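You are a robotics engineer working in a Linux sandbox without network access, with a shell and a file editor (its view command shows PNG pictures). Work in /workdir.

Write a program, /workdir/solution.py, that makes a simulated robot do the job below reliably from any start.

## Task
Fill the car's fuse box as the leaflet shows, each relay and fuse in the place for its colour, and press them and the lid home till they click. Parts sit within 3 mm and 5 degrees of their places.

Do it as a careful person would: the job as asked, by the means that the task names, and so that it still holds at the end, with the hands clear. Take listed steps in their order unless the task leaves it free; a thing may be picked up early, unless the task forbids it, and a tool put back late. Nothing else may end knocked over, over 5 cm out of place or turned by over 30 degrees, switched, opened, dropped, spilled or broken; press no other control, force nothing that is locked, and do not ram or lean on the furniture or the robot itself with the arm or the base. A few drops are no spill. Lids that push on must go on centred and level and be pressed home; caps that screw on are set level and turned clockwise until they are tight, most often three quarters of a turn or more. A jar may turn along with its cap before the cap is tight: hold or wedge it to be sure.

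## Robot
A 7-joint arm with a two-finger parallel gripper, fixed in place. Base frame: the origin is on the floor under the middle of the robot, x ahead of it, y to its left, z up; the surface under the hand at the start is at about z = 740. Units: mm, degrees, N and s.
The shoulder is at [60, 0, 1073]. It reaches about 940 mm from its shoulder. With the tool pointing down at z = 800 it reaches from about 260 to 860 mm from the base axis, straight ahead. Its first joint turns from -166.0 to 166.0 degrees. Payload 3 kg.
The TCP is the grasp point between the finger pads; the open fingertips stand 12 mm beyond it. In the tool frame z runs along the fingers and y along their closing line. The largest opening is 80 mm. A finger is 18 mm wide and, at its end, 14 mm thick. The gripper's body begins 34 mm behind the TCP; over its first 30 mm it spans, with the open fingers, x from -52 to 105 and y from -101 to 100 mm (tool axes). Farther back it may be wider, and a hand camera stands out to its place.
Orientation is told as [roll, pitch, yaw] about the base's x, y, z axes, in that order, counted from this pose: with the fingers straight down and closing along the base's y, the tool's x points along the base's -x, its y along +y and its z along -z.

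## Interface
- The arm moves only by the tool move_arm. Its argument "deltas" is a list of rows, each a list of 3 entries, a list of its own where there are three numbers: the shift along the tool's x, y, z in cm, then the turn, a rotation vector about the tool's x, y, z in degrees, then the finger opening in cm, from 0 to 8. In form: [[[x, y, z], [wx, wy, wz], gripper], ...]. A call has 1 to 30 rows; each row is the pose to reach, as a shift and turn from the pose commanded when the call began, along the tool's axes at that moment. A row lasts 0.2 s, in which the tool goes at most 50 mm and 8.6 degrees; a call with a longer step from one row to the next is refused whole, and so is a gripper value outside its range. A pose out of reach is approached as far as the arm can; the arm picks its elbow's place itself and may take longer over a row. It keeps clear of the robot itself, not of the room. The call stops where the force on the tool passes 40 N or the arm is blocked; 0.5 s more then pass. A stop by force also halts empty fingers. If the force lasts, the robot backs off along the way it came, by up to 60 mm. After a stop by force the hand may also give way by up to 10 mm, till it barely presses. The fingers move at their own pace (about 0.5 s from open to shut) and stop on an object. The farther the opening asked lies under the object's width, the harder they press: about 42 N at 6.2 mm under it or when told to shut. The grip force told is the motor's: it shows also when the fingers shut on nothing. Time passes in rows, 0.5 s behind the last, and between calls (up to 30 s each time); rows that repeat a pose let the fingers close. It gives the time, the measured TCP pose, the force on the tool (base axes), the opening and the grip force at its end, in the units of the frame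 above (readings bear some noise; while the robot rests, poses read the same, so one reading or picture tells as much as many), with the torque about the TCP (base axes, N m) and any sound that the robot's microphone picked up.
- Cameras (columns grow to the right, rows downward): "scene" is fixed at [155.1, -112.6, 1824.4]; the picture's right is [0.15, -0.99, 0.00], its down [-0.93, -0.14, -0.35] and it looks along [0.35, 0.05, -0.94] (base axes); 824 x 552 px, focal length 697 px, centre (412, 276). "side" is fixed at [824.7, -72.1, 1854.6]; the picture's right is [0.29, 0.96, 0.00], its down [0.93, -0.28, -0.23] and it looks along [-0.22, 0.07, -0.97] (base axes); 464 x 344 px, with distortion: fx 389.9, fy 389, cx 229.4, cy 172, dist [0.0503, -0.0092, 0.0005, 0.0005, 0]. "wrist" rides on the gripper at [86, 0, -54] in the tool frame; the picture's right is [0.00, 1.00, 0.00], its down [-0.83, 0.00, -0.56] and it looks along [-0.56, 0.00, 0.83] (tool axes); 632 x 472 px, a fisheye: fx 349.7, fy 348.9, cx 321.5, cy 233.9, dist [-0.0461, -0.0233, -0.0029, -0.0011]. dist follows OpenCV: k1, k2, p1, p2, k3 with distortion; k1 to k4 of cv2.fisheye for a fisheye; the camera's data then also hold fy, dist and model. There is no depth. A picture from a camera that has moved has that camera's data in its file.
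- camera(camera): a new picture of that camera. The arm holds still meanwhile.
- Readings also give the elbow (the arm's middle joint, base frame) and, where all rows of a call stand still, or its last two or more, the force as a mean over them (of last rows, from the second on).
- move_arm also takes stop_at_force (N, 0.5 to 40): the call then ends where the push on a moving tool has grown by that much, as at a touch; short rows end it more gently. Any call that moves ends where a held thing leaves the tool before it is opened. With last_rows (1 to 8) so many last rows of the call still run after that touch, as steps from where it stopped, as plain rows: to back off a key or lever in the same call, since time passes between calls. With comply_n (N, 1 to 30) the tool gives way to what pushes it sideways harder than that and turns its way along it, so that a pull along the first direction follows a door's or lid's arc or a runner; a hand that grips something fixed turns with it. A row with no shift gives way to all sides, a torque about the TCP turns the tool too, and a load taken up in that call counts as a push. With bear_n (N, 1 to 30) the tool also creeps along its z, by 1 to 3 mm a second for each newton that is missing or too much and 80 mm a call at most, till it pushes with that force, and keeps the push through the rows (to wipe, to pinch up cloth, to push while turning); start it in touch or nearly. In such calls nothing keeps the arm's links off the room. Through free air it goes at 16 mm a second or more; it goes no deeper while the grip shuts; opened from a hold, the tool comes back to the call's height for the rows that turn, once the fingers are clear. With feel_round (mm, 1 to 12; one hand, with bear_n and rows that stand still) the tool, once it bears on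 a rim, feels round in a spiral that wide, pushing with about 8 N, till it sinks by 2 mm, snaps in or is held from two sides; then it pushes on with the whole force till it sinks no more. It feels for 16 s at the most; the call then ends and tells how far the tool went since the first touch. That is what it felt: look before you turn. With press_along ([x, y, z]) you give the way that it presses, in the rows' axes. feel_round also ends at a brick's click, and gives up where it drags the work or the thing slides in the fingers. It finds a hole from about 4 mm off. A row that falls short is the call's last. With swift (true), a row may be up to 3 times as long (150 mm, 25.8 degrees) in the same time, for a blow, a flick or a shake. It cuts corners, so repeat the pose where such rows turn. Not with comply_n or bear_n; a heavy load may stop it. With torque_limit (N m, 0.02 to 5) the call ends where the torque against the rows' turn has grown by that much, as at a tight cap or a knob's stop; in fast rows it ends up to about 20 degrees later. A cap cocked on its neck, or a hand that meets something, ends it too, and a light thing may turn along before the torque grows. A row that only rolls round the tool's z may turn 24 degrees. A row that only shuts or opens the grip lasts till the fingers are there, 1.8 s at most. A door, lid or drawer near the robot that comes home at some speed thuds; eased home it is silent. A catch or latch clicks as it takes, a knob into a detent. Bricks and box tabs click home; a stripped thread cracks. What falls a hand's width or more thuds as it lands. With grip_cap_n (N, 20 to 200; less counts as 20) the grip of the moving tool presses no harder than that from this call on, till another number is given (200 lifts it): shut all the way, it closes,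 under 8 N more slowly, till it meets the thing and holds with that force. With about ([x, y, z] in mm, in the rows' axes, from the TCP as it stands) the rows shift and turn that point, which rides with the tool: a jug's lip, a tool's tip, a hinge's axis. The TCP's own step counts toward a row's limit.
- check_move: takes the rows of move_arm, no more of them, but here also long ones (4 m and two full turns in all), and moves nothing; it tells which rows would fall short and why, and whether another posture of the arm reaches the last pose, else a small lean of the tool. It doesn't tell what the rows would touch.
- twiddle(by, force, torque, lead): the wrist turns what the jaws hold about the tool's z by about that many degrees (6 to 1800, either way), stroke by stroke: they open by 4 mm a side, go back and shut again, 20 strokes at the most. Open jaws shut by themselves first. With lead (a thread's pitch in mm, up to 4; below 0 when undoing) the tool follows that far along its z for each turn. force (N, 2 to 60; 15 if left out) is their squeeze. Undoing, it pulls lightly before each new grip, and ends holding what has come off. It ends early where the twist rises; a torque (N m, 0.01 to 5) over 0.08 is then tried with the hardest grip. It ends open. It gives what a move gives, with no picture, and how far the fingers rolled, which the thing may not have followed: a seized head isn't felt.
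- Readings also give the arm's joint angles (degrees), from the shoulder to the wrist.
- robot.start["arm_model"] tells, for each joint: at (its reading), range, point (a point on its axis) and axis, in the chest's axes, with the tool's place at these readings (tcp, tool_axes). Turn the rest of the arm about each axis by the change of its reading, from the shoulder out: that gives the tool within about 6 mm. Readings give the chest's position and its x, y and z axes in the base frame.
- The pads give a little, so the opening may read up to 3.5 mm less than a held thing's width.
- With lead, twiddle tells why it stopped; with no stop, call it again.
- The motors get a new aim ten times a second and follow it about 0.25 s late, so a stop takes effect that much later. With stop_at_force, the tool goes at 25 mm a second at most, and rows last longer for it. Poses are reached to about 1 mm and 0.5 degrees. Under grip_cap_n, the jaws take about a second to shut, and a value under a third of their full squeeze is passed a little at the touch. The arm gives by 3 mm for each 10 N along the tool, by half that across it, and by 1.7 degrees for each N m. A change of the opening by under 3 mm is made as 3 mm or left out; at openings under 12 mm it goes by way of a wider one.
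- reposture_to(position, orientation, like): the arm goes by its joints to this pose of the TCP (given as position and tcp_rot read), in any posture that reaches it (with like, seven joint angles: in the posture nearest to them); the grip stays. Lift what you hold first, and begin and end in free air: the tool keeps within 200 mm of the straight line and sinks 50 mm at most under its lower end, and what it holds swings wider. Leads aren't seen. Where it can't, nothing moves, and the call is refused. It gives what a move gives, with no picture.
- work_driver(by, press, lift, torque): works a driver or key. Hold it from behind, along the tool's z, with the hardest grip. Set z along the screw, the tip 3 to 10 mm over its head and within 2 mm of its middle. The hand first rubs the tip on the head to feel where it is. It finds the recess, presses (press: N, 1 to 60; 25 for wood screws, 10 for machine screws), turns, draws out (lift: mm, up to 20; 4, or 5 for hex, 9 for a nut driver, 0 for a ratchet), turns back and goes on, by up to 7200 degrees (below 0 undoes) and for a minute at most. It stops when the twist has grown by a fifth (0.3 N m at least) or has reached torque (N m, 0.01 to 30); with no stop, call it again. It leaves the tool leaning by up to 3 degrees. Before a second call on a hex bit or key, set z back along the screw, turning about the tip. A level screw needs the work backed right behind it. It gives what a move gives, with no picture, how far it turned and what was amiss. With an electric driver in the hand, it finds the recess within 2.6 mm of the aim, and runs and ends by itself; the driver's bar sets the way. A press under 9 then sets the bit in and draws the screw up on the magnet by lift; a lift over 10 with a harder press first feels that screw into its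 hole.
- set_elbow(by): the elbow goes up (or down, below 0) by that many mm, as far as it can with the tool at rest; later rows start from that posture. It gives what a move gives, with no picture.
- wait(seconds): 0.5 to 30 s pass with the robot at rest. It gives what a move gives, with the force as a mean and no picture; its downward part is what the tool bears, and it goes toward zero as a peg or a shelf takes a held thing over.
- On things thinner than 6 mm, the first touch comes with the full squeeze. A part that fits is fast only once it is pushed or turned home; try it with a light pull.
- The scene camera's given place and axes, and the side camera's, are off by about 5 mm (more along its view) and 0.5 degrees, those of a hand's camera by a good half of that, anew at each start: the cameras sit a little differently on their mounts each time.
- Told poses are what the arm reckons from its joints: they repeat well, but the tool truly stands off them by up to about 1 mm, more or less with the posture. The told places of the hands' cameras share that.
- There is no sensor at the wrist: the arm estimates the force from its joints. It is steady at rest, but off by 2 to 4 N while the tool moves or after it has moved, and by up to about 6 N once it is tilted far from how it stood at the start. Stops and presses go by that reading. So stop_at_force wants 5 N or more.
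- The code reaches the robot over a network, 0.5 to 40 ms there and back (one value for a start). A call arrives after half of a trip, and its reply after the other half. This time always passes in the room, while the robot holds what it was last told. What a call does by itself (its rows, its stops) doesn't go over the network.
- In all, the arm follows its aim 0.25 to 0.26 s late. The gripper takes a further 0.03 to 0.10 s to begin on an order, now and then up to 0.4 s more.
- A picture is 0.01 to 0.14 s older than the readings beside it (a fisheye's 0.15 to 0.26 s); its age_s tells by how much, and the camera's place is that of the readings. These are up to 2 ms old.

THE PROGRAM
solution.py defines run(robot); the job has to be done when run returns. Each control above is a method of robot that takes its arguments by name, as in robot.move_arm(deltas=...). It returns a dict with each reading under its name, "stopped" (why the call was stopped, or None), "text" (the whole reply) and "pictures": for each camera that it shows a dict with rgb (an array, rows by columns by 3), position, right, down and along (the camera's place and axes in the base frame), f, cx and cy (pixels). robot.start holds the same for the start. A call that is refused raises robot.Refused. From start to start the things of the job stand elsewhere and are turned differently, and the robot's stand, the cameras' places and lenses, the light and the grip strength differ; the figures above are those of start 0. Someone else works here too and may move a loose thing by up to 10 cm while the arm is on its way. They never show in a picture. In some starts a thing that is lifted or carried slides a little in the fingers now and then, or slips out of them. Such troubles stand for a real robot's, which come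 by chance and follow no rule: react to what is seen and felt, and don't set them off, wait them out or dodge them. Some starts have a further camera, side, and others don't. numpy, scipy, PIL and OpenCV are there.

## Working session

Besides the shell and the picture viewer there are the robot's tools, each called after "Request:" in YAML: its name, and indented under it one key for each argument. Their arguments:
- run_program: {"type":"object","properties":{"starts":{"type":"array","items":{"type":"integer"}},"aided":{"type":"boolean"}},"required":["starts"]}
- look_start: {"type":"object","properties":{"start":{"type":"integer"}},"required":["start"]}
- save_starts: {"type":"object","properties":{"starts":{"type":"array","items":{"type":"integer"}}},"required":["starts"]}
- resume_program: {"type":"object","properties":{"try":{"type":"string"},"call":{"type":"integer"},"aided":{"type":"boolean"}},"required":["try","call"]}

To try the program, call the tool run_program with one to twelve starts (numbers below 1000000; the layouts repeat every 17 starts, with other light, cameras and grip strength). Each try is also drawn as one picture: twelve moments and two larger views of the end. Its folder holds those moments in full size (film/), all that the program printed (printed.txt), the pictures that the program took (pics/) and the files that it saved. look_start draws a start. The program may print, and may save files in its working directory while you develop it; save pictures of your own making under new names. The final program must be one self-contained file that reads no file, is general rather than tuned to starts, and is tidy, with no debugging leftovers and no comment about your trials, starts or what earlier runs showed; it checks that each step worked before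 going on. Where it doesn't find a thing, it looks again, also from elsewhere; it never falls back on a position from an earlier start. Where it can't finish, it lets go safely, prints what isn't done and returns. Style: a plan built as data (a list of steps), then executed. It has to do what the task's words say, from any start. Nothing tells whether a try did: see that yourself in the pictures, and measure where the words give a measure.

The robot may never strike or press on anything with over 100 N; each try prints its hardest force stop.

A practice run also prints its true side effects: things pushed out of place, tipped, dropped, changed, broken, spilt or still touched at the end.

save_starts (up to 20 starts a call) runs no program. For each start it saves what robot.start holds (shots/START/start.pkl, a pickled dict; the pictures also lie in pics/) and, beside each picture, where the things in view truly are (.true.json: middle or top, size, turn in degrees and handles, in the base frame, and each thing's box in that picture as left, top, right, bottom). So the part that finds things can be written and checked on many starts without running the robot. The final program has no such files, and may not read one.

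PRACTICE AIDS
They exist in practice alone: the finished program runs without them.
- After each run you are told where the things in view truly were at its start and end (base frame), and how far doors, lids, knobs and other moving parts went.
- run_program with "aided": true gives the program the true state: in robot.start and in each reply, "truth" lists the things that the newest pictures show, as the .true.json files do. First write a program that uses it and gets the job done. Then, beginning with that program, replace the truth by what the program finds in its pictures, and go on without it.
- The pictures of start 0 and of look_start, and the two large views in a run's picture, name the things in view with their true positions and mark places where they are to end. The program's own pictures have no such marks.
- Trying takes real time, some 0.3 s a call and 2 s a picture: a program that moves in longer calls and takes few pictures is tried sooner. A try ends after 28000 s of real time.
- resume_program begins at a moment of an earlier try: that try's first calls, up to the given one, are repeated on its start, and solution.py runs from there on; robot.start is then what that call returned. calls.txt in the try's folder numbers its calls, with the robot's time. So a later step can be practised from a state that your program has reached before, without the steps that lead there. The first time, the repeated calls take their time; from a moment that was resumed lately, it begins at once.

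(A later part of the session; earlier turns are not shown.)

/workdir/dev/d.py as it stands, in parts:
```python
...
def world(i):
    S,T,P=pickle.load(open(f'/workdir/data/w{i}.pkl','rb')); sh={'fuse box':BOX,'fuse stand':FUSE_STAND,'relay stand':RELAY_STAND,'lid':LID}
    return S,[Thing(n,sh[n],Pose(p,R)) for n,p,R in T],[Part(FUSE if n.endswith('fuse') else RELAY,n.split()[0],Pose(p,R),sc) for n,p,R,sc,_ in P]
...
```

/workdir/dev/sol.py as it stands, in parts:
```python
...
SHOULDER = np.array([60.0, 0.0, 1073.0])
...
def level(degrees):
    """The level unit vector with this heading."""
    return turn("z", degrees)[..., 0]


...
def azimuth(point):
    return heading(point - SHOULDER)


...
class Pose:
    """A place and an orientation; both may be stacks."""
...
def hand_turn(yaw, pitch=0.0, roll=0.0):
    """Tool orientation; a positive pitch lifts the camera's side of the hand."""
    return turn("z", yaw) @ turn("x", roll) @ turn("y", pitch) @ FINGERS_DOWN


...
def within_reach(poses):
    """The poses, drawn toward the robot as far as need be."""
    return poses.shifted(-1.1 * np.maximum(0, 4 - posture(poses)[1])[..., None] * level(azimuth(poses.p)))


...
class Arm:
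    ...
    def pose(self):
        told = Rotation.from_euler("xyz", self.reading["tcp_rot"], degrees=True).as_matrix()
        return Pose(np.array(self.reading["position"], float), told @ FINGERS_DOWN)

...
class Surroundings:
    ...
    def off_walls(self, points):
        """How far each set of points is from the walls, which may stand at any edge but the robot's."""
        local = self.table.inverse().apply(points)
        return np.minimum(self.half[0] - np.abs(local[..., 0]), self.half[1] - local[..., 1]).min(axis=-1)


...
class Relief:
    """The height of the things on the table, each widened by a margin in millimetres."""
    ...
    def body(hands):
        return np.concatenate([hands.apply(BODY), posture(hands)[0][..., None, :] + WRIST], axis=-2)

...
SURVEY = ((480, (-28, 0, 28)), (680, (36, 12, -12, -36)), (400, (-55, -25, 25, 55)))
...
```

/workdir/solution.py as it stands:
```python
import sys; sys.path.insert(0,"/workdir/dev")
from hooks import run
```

```bash
cd /workdir; cat src/80_job.py; cat dev/hooks.py; cat dev/d.py; cat dev/ed.py dev/lg.sh dev/build.py
```

```text
# ---------------------------------------------------------------- the job

def squeezed(item, pose, width):
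    """Where a thing comes to lie in the tool frame as the fingers close on it down to this width."""
    body = corners(*HANDLE) if item.name == "lid" else item.kind.corners
    axis = np.argmax(np.abs(pose.R[1]))
    askew = np.cross(pose.R[:, axis] * np.sign(pose.R[1, axis]), [0, 1, 0])
    turns = spin(np.outer(np.linspace(1, 0, 21), np.degrees(np.arcsin(norm(askew))) * unit(askew))) @ pose.R
    spans = turns[:, 1] @ body.T
    k = np.argmin(np.abs(np.ptp(spans, axis=1) - width - 0.8) + 0.02 * np.arange(21))
    middle = pose.apply(body.mean(axis=0)) if item.name == "lid" else pose.p
    place = middle - turns[k] @ pose.inverse().apply(middle)
    place[1] = -(spans[k].max() + spans[k].min()) / 2
    return Pose(place, turns[k])


class Job:
    """The moves that handle things. Each step is called again until it says that it is done."""

    def __init__(self, robot, parts):
        self.arm = Arm(robot)
        self.scene = Scene(self.arm, parts)
        self.failures = []
        self.in_work = None
        self.stale = True

    # ---- small moves

    def hover(self, hand, opening):
        """Look at the place of a grasp between the open fingers."""
        self.scene.travel(within_reach(hand.shifted(50 * upward(hand.R)).backed(25)))
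        self.arm.grip(max(opening, 50))
        return self.scene.look()

    def line_up(self, goal):
        if norm(goal.p - self.arm.aim.p) > 70 or norm(turn_between(self.arm.aim.R, goal.R)) > 10:
            self.scene.travel(goal)
        else:
            self.scene.move(straight(self.arm.aim, goal, 15))
        self.arm.settle(goal)

    def ease(self, goal, force=8.0):
        """Come gently onto the goal; gives how far above it the hand met something."""
        arm = self.arm
        goal_aim = Pose(goal.p + arm.aim.p - arm.pose.p, arm.aim.R @ arm.pose.R.T @ goal.R)
        return 0.0 if arm.line(goal_aim, 2.0, stop_at_force=force) else max(0.01, arm.pose.p[2] - goal.p[2])

    def lower(self, goal, distance=30.0):
        self.line_up(goal.shifted(distance * upward(goal.R)))
        return self.ease(goal)

    def rise(self, distance=35.0):
        aim = self.arm.aim
        self.scene.move(straight(aim, within_reach(aim.shifted(distance * upward(aim.R))), 8))

    def take(self, item, grasp):
        """Close the hand on a part or the lid and lift it."""
        arm, scene = self.arm, self.scene
        arm.grip(grasp.opening)
        self.failures.append(grasp.hand)
        short = self.lower(grasp.hand)
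        log("take", item.name, grasp.force, grasp.cost, np.array(hand_angles(grasp.hand.R)).round(),
            "short", short, "off", arm.pose.p - grasp.hand.p)
        if short > 2.5:
            self.rise()
            raise Setback(f"the hand met something beside the {item.name}")
        arm.grip(0, grasp.force)
        log("  width", arm.width, "for", grasp.width, arm.force)
        if arm.width < 5:
            arm.grip(grasp.opening)
            self.rise()
            if item is scene.lid:
                raise Moved("the fingers missed the lid")
            scene.hunt(item)
            raise Setback(f"the fingers missed the {item.name}")
        scene.held, scene.in_hand = item, squeezed(item, arm.pose.inverse() @ item.pose, arm.width)
        self.rise()
        self.failures.pop()

    def let_go(self, opening):
        scene = self.scene
        scene.held.pose = self.arm.pose @ scene.in_hand
        scene.held = None
        self.arm.grip(opening)
        self.rise()

    def press(self, home, lead_in):
        """Push the held thing down to its home, working it round if it catches; True once it has clicked."""
        arm, start = self.arm, self.arm.aim
        if self.ease(home.shifted(lead_in * UP)):
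            log("  met", arm.pose.p - home.p, arm.force)
            self.scene.move(straight(arm.aim, start, 6))
            return False
        arm.settle(home.shifted(lead_in * UP))
        heard, idle = len(arm.sounds), arm.force[2]
        down = -(UP + 0.2 * level(azimuth(home.p)))

        def clicked():
            return any("snap" in sound or "click" in sound for sound in arm.sounds[heard:])

        def push():
            while not clicked() and arm.force[2] - idle < 23 and arm.aim.p[2] > home.p[2] - 16:
                if not arm.line(arm.aim.shifted(2.4 * (down if arm.force[2] - idle > 4 else -UP)), 1.2):
                    break
                log("    push", arm.pose.p - home.p, arm.force)

        push()
        for radius in (1.5, 2.8):
            if not clicked() and arm.width > 5:
                middle = arm.aim.shifted(-4.5 * down)
                arm.follow([middle] + [middle.shifted(radius * level(angle)) for angle in range(0, 391, 30)] + [middle])
                push()
        log("  press", arm.pose.p - home.p, arm.force, arm.width, arm.sounds[heard:], arm.reading["stopped"])
        if clicked():
            arm.line(arm.aim.shifted(1.5 * down), 1.0)
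        arm.line(Pose(arm.pose.p + 0.5 * UP, arm.aim.R), 2.0)
        if not clicked():
            self.scene.move(straight(arm.aim, start, 4))
        return clicked()

    def recover(self):
        """After a setback: get clear, and note whether the held thing has been lost."""
        arm, scene = self.arm, self.scene
        if scene.held is not None and arm.width < 5:
            item, scene.held = scene.held, None
            place = (arm.pose @ scene.in_hand).p
            item.pose = Pose(np.append(place[:2], ground(place, scene.standing) + 8), item.pose.R)
            self.stale |= item is scene.lid
        if arm.aim.p[2] < 900:
            arm.line(within_reach(arm.aim.shifted(30 * upward(arm.aim.R))), 8)

    # ---- parts

    def seats(self, kind, pocket):
        """The two ways round in which a part sits in a pocket, in the box's frame."""
        return [Pose(np.array([*pocket, kind.seat - TABLE]), turn("z", yaw)) for yaw in (0, 180)]

    def plan_for(self, part, pocket):
        """The best next move for a loose part: take it by the head, lift it anyhow or drag it."""
        relief = self.scene.relief(without=part)
        seats = [self.scene.box.pose @ seat for seat in self.seats(part.kind, pocket)]
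        head = plan_head_grasp(part, relief, seats, self.failures)
        if head and head.cost < 3.0:
            return head
        lift = plan_lift(part, relief, self.failures)
        drag = None if lift and lift.cost < 1.5 else plan_drag(part, relief, self.failures)
        plans = [replace(plan, cost=plan.cost + extra)
                 for plan, extra in ((head, -2.0), (lift, 0.0), (drag, 0.4 + 1.5 * part.drags)) if plan]
        return min(plans, key=lambda plan: plan.cost, default=None)

    def pick(self, part, pocket):
        scene = self.scene
        views = [scene.look_close(part.pose.p, [])]
        plan = self.plan_for(part, pocket)
        views.append(self.hover(plan.hand, getattr(plan, "opening", 0)) if plan else scene.look_close(part.pose.p, views))
        scene.locate(part, views)
        plan = self.plan_for(part, pocket)
        if plan is None:
            raise Moved(f"there is no way to get at the {part.name}")
        if isinstance(plan, Drag):
            self.drag(part, plan)
        else:
            self.take(part, plan)

    def drag(self, part, plan):
        arm = self.arm
        arm.grip(0)
        self.failures.append(plan.hand)
        part.drags += 1
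        short = self.lower(plan.hand.shifted(-7 * UP))
        log("drag", part.name, plan.cost, plan.shift, np.array(hand_angles(plan.hand.R)).round(), "short", short)
        if 0 < short < 13:
            start = arm.aim.shifted(-3 * UP)
            arm.line(start, 1.0)
            sink = max(0.0, part.pose.p[2] - part.kind.half[0] - TABLE) if abs(part.pose.R[2, 0]) > 0.7 else 0.0
            arm.line(start.shifted(plan.shift - min(sink, 4) * UP), 4.0, stop_at_force=14)
            log("  dragged", arm.pose.p - start.p, arm.force, arm.reading["stopped"])
            part.pose = part.pose.shifted(0.9 * (arm.pose.p - start.p) * [1, 1, 0])
        self.rise()
        arm.grip(50)

    def lay(self, part):
        """Set the held part down on the lid, from where the hand can take it by the head."""
        arm, scene = self.arm, self.scene

        def plan():
            relief, rests = scene.relief(), scene.lid.pose @ berths(part.kind)
            release = plan_lay(part.kind, scene.in_hand, arm.width, rests, berth_costs(rests, relief), relief)
            if release is None:
                raise Setback(f"there is no place to lay the {part.name}")
            return release

        scene.travel(plan().hand.shifted(45 * UP))
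        scene.check_things([scene.measure_held()], scene.lid.pose.p)
        release = plan()
        short = self.lower(release.hand, 16)
        log("lay", part.name, release.cost, np.array(hand_angles(release.hand.R)).round(), "short", short)
        self.let_go(release.opening)

    def insert(self, part, pocket):
        """Push the held part into its pocket, or lay it down if the hand holds it the wrong way for that."""
        arm, scene = self.arm, self.scene
        seats = self.seats(part.kind, pocket)
        clear = BOX_TOP + 7 - (part.kind.seat - part.kind.tip)

        def way_in():
            return plan_seating(part.kind, scene.in_hand, arm.width, [scene.box.pose @ seat for seat in seats], scene.relief())

        def home(box):
            seat = box @ seats[way]
            return Pose(seat.p, turn("z", seat.yaw)) @ scene.in_hand.inverse()

        if (way := way_in()) is not None:
            scene.inspect(home(scene.box.pose).shifted((clear + 25) * UP))
        if (way := way_in()) is None:
            return self.lay(part)
        scene.travel(home(scene.box.pose).shifted((clear + 12) * UP))
        self.line_up(home(scene.box.pose).shifted(clear * UP))
        view = scene.look()
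        goal = home(scene.sight_box(view))
        if scene.fit_held(view)[1] > 0.1:
            raise Setback(f"the {part.name} has slid in the fingers")
        self.line_up(goal.shifted(clear * UP))
        log("insert", part.name, np.array(hand_angles(goal.R)).round(), goal.p)
        if not self.press(goal, 12.0):
            raise Setback(f"the {part.name} did not click")
        self.let_go(arm.width + 8)
        scene.seated[part] = seats[way]

    # ---- the steps

    def fit(self, kind, colour, pocket):
        scene = self.scene
        if scene.held is not None:
            self.insert(scene.held, pocket)
        else:
            if self.in_work is None or self.in_work.pose is None:
                found = [part for part in scene.loose if (part.kind, part.colour) == (kind, colour) and part.pose]
                if not found:
                    raise Moved(f"no {colour} {kind.name} is to be seen")
                self.in_work = min(found, key=lambda part: getattr(self.plan_for(part, pocket), "cost", np.inf))
            self.pick(self.in_work, pocket)
        if self.in_work in scene.seated:
            self.in_work = None
            return True
        return False

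    def take_lid(self):
        scene = self.scene

        def plan():
            grasp = plan_lid_grasp(scene.lid, scene.relief(), self.failures)
            if grasp is None:
                raise Moved("the lid's handle is out of reach")
            return grasp

        views = [scene.look_close(scene.lid.pose.apply(LID_HEIGHT * UP), [], 200.0)]
        views.append(self.hover(plan().hand, 0))
        scene.check_things(views, scene.lid.pose.p)
        scene.lid.pose, quality = fit_shape(LID, scene.lid.pose, views, ANYHOW, (3, 2, 1.2))
        log("lid", quality, scene.lid.pose.p, scene.lid.pose.R[2])
        self.take(scene.lid, plan())

    def park_lid(self):
        scene = self.scene
        if scene.held is None:
            self.take_lid()

        def plan():
            hand = plan_station(scene.box, [part for part in scene.loose if part.pose], scene.relief(), scene.in_hand, self.failures)
            if hand is None:
                raise Moved("there is no free place for the lid")
            return hand

        scene.measure_held()
        hand = plan()
        station = hand @ scene.in_hand
        scene.travel(hand.shifted(30 * UP))
        scene.measure_held()
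        hand = station @ scene.in_hand.inverse()
        short = self.lower(hand.shifted(-3 * UP), 20)
        log("park", station.p, station.yaw, "short", short)
        if short > 8:
            self.failures.append(hand)
            raise Setback("the lid met something where it was to stand")
        self.let_go(30)
        scene.lid.pose = flat_pose(*scene.lid.pose.p[:2], scene.lid.pose.yaw)
        return True

    def close_lid(self):
        arm, scene = self.arm, self.scene
        if scene.held is None:
            self.take_lid()
        box = scene.box.pose
        for attempt in range(5):
            homes = stack([flat_pose(*box.p[:2], box.yaw + flip, box.p[2] + 31) for flip in (0, 180)]) @ scene.in_hand.inverse()
            home = homes[np.argmin(strain(homes) + 0.001 * np.abs(posture(homes)[3]))]
            above = home.shifted(48 * UP)
            settled = attempt and norm(above.p - arm.pose.p) < 2.5 and norm(turn_between(arm.pose.R, above.R)) < 1.5
            if not attempt:
                scene.travel(above.shifted(10 * UP))
            self.line_up(above)
            if settled:
                break
            box = scene.sight_box(scene.measure_held())
        log("close", home.p)
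        if not self.press(home, 10.0):
            raise Setback("the lid did not click")
        self.let_go(30)
        return True

    def withdraw(self):
        self.arm.grip(80)
        self.rise(120)
        return True


@dataclass(frozen=True)
class Step:
    title: str
    action: object
    arguments: tuple = ()


RELAYS = ["white", "black", "blue", "black", "green"]
FUSES = ["blue", "orange", "yellow", "green", "yellow", "red", "green", "orange"]
FILLING = ([(RELAY, colour, pocket) for colour, pocket in zip(RELAYS, RELAY_POCKETS)]
           + [(FUSE, colour, pocket) for colour, pocket in zip(FUSES, FUSE_POCKETS)])
PLAN = ([Step("stand the lid on the table as a rest", Job.park_lid)]
        + [Step(f"press the {colour} {kind.name} home", Job.fit, (kind, colour, pocket)) for kind, colour, pocket in FILLING]
        + [Step("press the lid home", Job.close_lid), Step("take the hand away", Job.withdraw)])


def run(robot):
    job = Job(robot, [Part(kind, colour) for kind, colour, _ in FILLING])
    for number, step in enumerate(PLAN):
        log("=====", step.title)
        for _ in range(30):
            try:
                if job.stale:
                    job.scene.survey()
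                    job.stale = False
                if step.action(job, *step.arguments):
                    break
            except Setback as setback:
                print(f"{step.title}: {setback}")
                log("!!!!!", setback)
                job.stale |= isinstance(setback, Moved)
                job.recover()
        else:
            print("Not done: " + "; ".join(step.title for step in PLAN[number:]))
            return
    print("Done.")
import sys,pickle; sys.path.insert(0,'/workdir/dev')
import sol
from sol import *
VIEWS=[]
_look=Scene.look
def look(self):
    v=_look(self); P=lambda p:None if p is None else (p.p,p.R)
    n=len(VIEWS); VIEWS.append(n)
    log('view',n,self.arm.pose.p,np.array(hand_angles(self.arm.pose.R)).round(),'t',self.arm.reading['t'])
    pickle.dump(dict(pic=dict(rgb=cv2.imencode('.png',v.rgb)[1],position=v.told.p,right=v.told.R[:,0],down=v.told.R[:,1],along=v.told.R[:,2],f=v.focal[0],fy=v.focal[1],cx=v.centre[0],cy=v.centre[1],dist=v.fisheye,model='fisheye'),
        truth=self.arm.robot.truth,hand=P(v.hand),opening=v.opening,mount=P(self.mount),wood=self.wood,held=self.held and self.held.name,in_hand=P(self.in_hand),
        things={k:P(t.pose) for k,t in self.things.items()},parts=[(p.name,P(p.pose)) for p in self.parts]),open(f'view{n:03d}.pkl','wb'))
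    return v
Scene.look=look
def allparts(): return [Part(RELAY,c) for c in 'white black blue black green'.split()]+[Part(FUSE,c) for c in 'blue orange yellow green yellow red green orange'.split()]
_survey=Scene.survey
def survey(self):
    _survey(self); P=lambda p:None if p is None else (p.p,p.R)
    pickle.dump((self.around,[({'box':'fuse box'}.get(k,k),)+P(t.pose) for k,t in self.things.items()],[(p.name,p.pose.p,p.pose.R,p.score,0) for p in self.parts if p.pose]),open(f'world{len(VIEWS):03d}.pkl','wb'))
Scene.survey=survey

class Proxy:
    def __init__(s,r): s.r=r; s.truth=None
    def __getattr__(s,k): return getattr(s.r,k)
    def camera(s,**k):
        o=s.r.camera(**k); s.truth=o.get('truth'); return o
def run(robot): sol.run(Proxy(robot))
import sys,pickle,time; sys.path.insert(0,'/workdir/dev')
import numpy as np, cv2
np.set_printoptions(precision=2,suppress=True,linewidth=170)
def load(i): return pickle.load(open(f'/workdir/data/{i}.pkl','rb'))
def tr(D,n): return [t for t in D['truth'] if n in t['name']]
def save(p,im,gamma=1):
    im=np.asarray(im)
    if im.dtype!=np.uint8: im=np.clip(im,0,255).astype(np.uint8)
    if gamma!=1: im=(255*(im/255.)**gamma).astype(np.uint8)
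    cv2.imwrite('/workdir/v/'+p,np.ascontiguousarray(im[...,::-1]) if im.ndim==3 else im)
def grid(ims,n):
    ims=list(ims)
    while len(ims)%n: ims.append(ims[0]*0)
    return np.vstack([np.hstack(ims[i:i+n]) for i in range(0,len(ims),n)])
from sol import *
def hand_of(v): return Pose(np.array(v['position'],float),Rotation.from_euler('xyz',v['tcp_rot'],degrees=True).as_matrix()@FINGERS_DOWN)
def crop(view,P,half=32,n=160):
    "virtual pinhole crop centred on P"
    d=unit(P-view.camera.p); r=unit(np.cross(d,-view.camera.R[:,1])*-1); r=unit(-view.camera.R[:,0]-d*dot(-view.camera.R[:,0],d)); dn=np.cross(d,r)
    a=(np.arange(n)+.5)/n*2*half-half
    pts=P+a[None,:,None]*r+a[:,None,None]*dn
    im=cv2.remap(view.rgb,view.project(pts).astype(np.float32),None,cv2.INTER_CUBIC)
    def to(Q):
        q=Q-view.camera.p; q=q*(dot(P-view.camera.p,d)/dot(q,d))[...,None]+view.camera.p-P
        return np.stack([dot(q,r),dot(q,dn)],-1)/(2*half)*n+n/2-.5
    return im,to
def orth(view,pose,z,w,h,res):
    a=(np.arange(int(w/res))+.5)*res-w/2; b=-((np.arange(int(h/res))+.5)*res-h/2)
    P=np.stack(np.broadcast_arrays(a[None,:],b[:,None],z),-1).astype(float)
    return cv2.remap(view.rgb,view.project(pose.apply(P)).astype(np.float32),None,cv2.INTER_CUBIC)
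def tpose(t): return flat_pose(t['centre'][0],t['centre'][1],t['yaw'])
def wviews(D,tags=('survey','close','away','start')):
    out=[]
    for v in D['views']:
        t=v['tag'] if isinstance(v['tag'],str) else v['tag'][0]
        if v['name']=='wrist' and t in tags:
            w=View(v['pic'],hand_of(v),v['opening']); w.tag=v['tag']; w.kind=t; out.append(w)
    return out
NO=Pose(np.zeros(3),np.eye(3))
def draw(im,view,shape,pose,col=(255,0,255),k=1,to=None):
    vis=shape.visible(pose.inverse().apply(view.camera.p)); P=pose.apply(shape.points[vis])
    for u in (to(P) if to else (view.project(P)+.5)*k-.5): cv2.circle(im,(int(u[0]*16),int(u[1]*16)),12,col,-1,cv2.LINE_AA,4)
def face_fit(shape,blocks,items,span=1.5):
    "items: (pose,view). per-face offsets"
    rows=[];rhs=[];W=[]; n=len(blocks)*6
    for pose,view in items:
        m=match_edges(shape,pose,view,span)
        if not m: continue
        base=m.misses(pose); J=np.zeros((len(base),n))
        for f in range(2):
            nrm=shape.faces[m.index,f].copy(); own=shape.owner[m.index]
            flat=np.array([blocks[o][0][2]==blocks[o][1][2] for o in own])
            if f==0:
                t=shape.tangents[m.index]; side=np.cross(t,UP); c=np.array([(blocks[o][0]+blocks[o][1])/2 for o in own])
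                side*=np.sign(dot(side,m.points-c))[:,None]; nrm[flat]=side[flat]
            ax=np.abs(nrm).argmax(1); sg=nrm[np.arange(len(ax)),ax]>0
            d=dot(view.project(pose.apply(m.points+.1*np.abs(nrm)))-m.targets,m.normals)-base
            J[np.arange(len(ax)),own*6+sg*3+ax]+=d/.1
        rows.append(J); rhs.append(base); W.append(m.clarity**2)
    J=np.vstack(rows); b=np.concatenate(rhs); w0=np.concatenate(W); x=np.zeros(n)
    for it in range(6):
        w=w0/(1+((b+J@x)/1.2)**2)**2; H=(J.T*w)@J; x=-np.linalg.solve(H+np.eye(n)*3,(J.T*w)@b)
    for k,(lo,hi) in enumerate(blocks):
        l,h=lo+x[6*k:6*k+3],hi+x[6*k+3:6*k+6]; print(k,'size',h-l,'mid',((l+h)/2)[:2],'z',round(l[2],2),round(h[2],2),'n',np.diag(H)[6*k:6*k+6].astype(int))
def calibrated(i,tags=('survey','close','away','start')):
    D=load(i); V=wviews(D,tags); m=Pose(*pickle.load(open('/workdir/data/mounts.pkl','rb'))[i])
    for v in V: v.camera=v.told@m
    th=[Thing(n,s,tpose(tr(D,n)[0])) for n,s in (('fuse box',BOX),('fuse stand',FUSE_STAND),('relay stand',RELAY_STAND)) if tr(D,n)]
    return D,V,th
def tparts(D):
    out=[]
    for t in D['truth']:
        if t['name'].endswith(('fuse','relay')) and not any(o['name']==t['name'] and norm(np.array(o['centre'])-t['centre'])<12 for o in out): out.append(t)
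    return out
def woodof(V,box):
    rng=np.random.default_rng(0); G=np.c_[box[:2]+rng.uniform(-300,300,(600,2)),np.full(600,740)]
    cols=[]
    for v in V:
        u=v.project(G); ok=sample(v.clear,u)>0; cols.append(sample(v.smooth,u)[ok])
    return np.median(np.vstack(cols),0)
def kind_of(t): return FUSE if t['name'].endswith('fuse') else RELAY
def bbox_centre(kind,pose): return pose.apply([0,0,(kind.half[2]-kind.tip)/2])
def tile(view,kind,pose,txt='',n=140):
    im,to=crop(view,pose.p,n=n); im=(255*(im/255.)**.7).astype(np.uint8); draw(im,view,kind.shape,pose,to=to,col=(0,255,255)); cv2.putText(im,txt,(2,11),0,.38,(255,255,255),1); return im
def world(i):
    S,T,P=pickle.load(open(f'/workdir/data/w{i}.pkl','rb')); sh={'fuse box':BOX,'fuse stand':FUSE_STAND,'relay stand':RELAY_STAND,'lid':LID}
    return S,[Thing(n,sh[n],Pose(p,R)) for n,p,R in T],[Part(FUSE if n.endswith('fuse') else RELAY,n.split()[0],Pose(p,R),sc) for n,p,R,sc,_ in P]
def describe(g,part):
    if g is None: return 'NONE'
    if isinstance(g,Drag): return f'D c{g.cost:.1f} {g.shift[:2].round()} p{hand_angles(g.hand.R)[1]:.0f}'
    y,p,r=hand_angles(g.hand.R); c=part.pose.R.T@g.hand.R[:,1]; k=np.abs(c).argmax()
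    return f"{'H' if g.by_head else 'L'}{'xyz'[k]} c{g.cost:.1f} sk{np.degrees(np.arccos(min(1,abs(c[k])))):.0f} p{p:.0f} r{r:.0f} gap{(g.opening-g.width)/2:.0f}"
def rview(run,n):
    import glob
    r=pickle.load(open(glob.glob(f'/workdir/runs/{run}/view{n:03d}.pkl')[0],'rb')); r['pic']['rgb']=cv2.imdecode(r['pic']['rgb'],1)
    v=View(r['pic'],Pose(*r['hand']),r['opening']); v.camera=v.told@Pose(*r['mount']); v.r=r
    sh={n:s for n,s,_ in FIXTURES+[("lid",LID,0)]}; v.things=[Thing(k,sh[k],Pose(*p)) for k,p in r['things'].items()]; v.held=r['held']; v.in_hand=r['in_hand'] and Pose(*r['in_hand']); v.wood=r['wood']
    v.parts=[Part(FUSE if n.endswith('fuse') else RELAY,n.split()[0],Pose(*p)) for n,p in r['parts'] if p]
    return v
def nviews(run):
    import glob
    return len(glob.glob(f'/workdir/runs/{run}/view*.pkl'))
def rworld(run,k=0):
    import glob
    f=sorted(glob.glob(f'/workdir/runs/{run}/world*.pkl'))[k]; S,T,P=pickle.load(open(f,'rb')); n=int(f[-7:-4])
    sh={'fuse box':BOX,'fuse stand':FUSE_STAND,'relay stand':RELAY_STAND,'lid':LID}
    return S,[Thing(a,sh[a],Pose(p,R)) for a,p,R in T],[Part(FUSE if a.endswith('fuse') else RELAY,a.split()[0],Pose(p,R),sc) for a,p,R,sc,_ in P],n
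def survey_views(run,k=0,count=11):
    S,T,P,n=rworld(run,k); nx=rview(run,n); V=[rview(run,j) for j in range(max(0,n-count),n)]
    for v in V: v.camera=v.told@Pose(*nx.r['mount'])
    return S,T,P,V,nx.wood
import os; os.chdir('/workdir')
def sub(f,a,b,n=1):
    s=open(f).read(); assert s.count(a)>=1,(f,a); open(f,'w').write(s.replace(a,b,n))
def between(f,a,b,new):
    s=open(f).read(); i=s.index(a); j=s.index(b,i) if b else len(s); open(f,'w').write(s[:i]+new+s[j:])
G,A,C,F,T,P,V,R,L,S,J=['src/'+n+'.py' for n in '10_geometry 20_arm 30_camera 40_fit 45_things 50_parts 55_survey 60_space 65_plans 70_scene 80_job'.split()]
#!/bin/bash
# lg.sh run fromview toview [exclude-regex] [width]
awk -v a=$2 -v b=$3 '/^view/{v=$2} v>=a && v<=b {print}' /workdir/runs/$1/log.txt | grep -v "${4:-^zzz}" | sed 's/  */ /g; s/array(//g' | cut -c1-${5:-130}
import glob,sys,os
os.chdir('/workdir')
parts=[open(f).read().strip('\n') for f in sorted(glob.glob('src/*.py'))]
txt=parts[0]+'\n\n'+'\n\n\n'.join(parts[1:])+'\n'
open('dev/sol.py','w').write(txt)
if len(sys.argv)>1: open('solution.py','w').write(txt)
```

```bash
cd /workdir; export OMP_NUM_THREADS=1 OPENBLAS_NUM_THREADS=1; cat dev/t28.py; ls runs; cat > dev/t30.py <<'E'
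from d import *
for i in range(17):
    S,T,P=world(i)
    box=T[0].pose.p; b=azimuth(box); out=[]
    def ld(place,yaw):
        g=within_reach(Pose(np.append((place-50*level(yaw))[:2],1030.),hand_turn(yaw))); return round(float(S.off_walls(Relief.body(g))))
    try:
        print(i,[[ld(SHOULDER+r*level(b+s),b+s) for s in sw] for r,sw in SURVEY],[[ld(t.pose.p,azimuth(t.pose.p)+s) for s in (-55,10,75,140)] for t in T[1:3]], S.half)
    except Exception as e: print(i,e)
E
cd dev; python3 build.py; python3 t30.py
```

```text
from d import *
run='020_start22'; S,T,P,V,wood=survey_views(run,1); S=Surroundings(V,wood,T); print(S.table.p,S.table.yaw,S.half)
v=rview(run,102); sc=Scene(None,v.parts); sc.around=S; sc.things={t.name:t for t in v.things}
p=min(v.parts,key=lambda p:norm(p.pose.p-[206,824,746])); rel=sc.relief(without=p)
g=plan_lift(p,rel); d=plan_drag(p,rel); print(describe(g,p),describe(d,p),reach(p.pose.p))
c=p.pose.p; G=Grid(c,150,.6); a,_=G.picture(rview(run,100),TABLE); 
b=np.dstack([np.clip((S.height(G.at(TABLE))-TABLE)*2,0,255),np.clip((rel.under(G.places,rel.tight)-TABLE)*5,0,255),0*a[...,0]])
save('a.png',np.hstack([a[::-1],b[::-1]]))
002_start3
003_start0
004_start0
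005_start0
006_start0
007_start0
008_start0
009_start0
010_start0
011_start0
012_start18
013_start18
014_start0
015_start17
015_start18
015_start19
015_start20
015_start21
015_start22
016_start23
016_start24
016_start25
016_start26
016_start27
016_start28
016_start29
016_start30
016_start31
016_start32
016_start33
017_start17
018_start17
018_start18
019_start17
019_start18
020_start19
020_start20
020_start21
020_start22
0 [[65, 99, 53], [184, 283, 291, 151], [-85, -2, -10, -101]] [[192, 193, 241, 280], [236, 199, 194, 182]] [638. 424.]
1 [[-54, -6, -38], [106, 188, 176, 74], [-208, -116, -105, -187]] [[156, 150, 196, 240], [204, 166, 183, 235]] [420.1  670.91]
2 [[-120, -60, -79], [77, 141, 112, -5], [-278, -178, -149, -222]] [[166, 160, 205, 249], [202, 164, 181, 212]] [422.85 620.84]
3 [[29, 105, 102], [169, 313, 262, 127], [-133, -22, 28, -34]] [[204, 194, 237, 284], [270, 228, 207, 177]] [634.31 432.9 ]
4 [[-78, -60, -120], [-6, 112, 142, 78], [-221, -148, -178, -278]] [[156, 156, 203, 243], [189, 156, 179, 232]] [409.   682.52]
5 [[-24, -12, -79], [28, 154, 193, 138], [-164, -96, -134, -238]] [[158, 162, 211, 248], [185, 153, 179, 232]] [419.83 673.19]
6 [[-122, -60, -77], [80, 143, 111, -8], [-279, -178, -148, -219]] [[154, 144, 188, 234], [211, 171, 184, 190]] [423.12 627.83]
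7 [[62, 85, 29], [149, 261, 284, 214], [-84, -8, -30, -128]] [[184, 187, 236, 273], [217, 183, 205, 257]] [423.09 633.35]
8 [[24, 88, 73], [180, 291, 257, 136], [-134, -32, 2, -69]] [[185, 178, 223, 267], [240, 199, 211, 261]] [422.22 639.02]
9 [[-82, -55, -108], [15, 123, 142, 68], [-228, -150, -168, -264]] [[160, 160, 208, 247], [191, 157, 181, 233]] [409.61 675.85]
10 [[4, 81, 81], [161, 291, 237, 99], [-160, -47, 6, -53]] [[184, 173, 216, 263], [244, 201, 210, 259]] [422.67 630.51]
11 [[50, 95, 59], [200, 286, 280, 167], [-103, -13, -7, -91]] [[187, 184, 231, 273], [238, 199, 197, 177]] [678. 424.]
12 [[-31, 10, -28], [110, 199, 197, 104], [-183, -95, -93, -179]] [[178, 175, 221, 264], [207, 170, 189, 241]] [433.11 716.09]
13 [[-15, 33, 1], [146, 227, 215, 113], [-169, -77, -66, -147]] [[211, 206, 251, 279], [221, 183, 200, 251]] [434.57 686.47]
14 [[-21, 40, 21], [149, 241, 212, 94], [-178, -78, -49, -122]] [[152, 145, 191, 235], [206, 166, 179, 174]] [624.23 421.1 ]
15 [[-52, 2, -23], [128, 200, 179, 69], [-208, -112, -92, -169]] [[167, 161, 207, 251], [207, 168, 184, 236]] [423.66 639.25]
16 [[-5, 45, 16], [147, 241, 226, 120], [-160, -66, -51, -132]] [[189, 181, 225, 271], [239, 199, 213, 264]] [427.09 646.22]
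```

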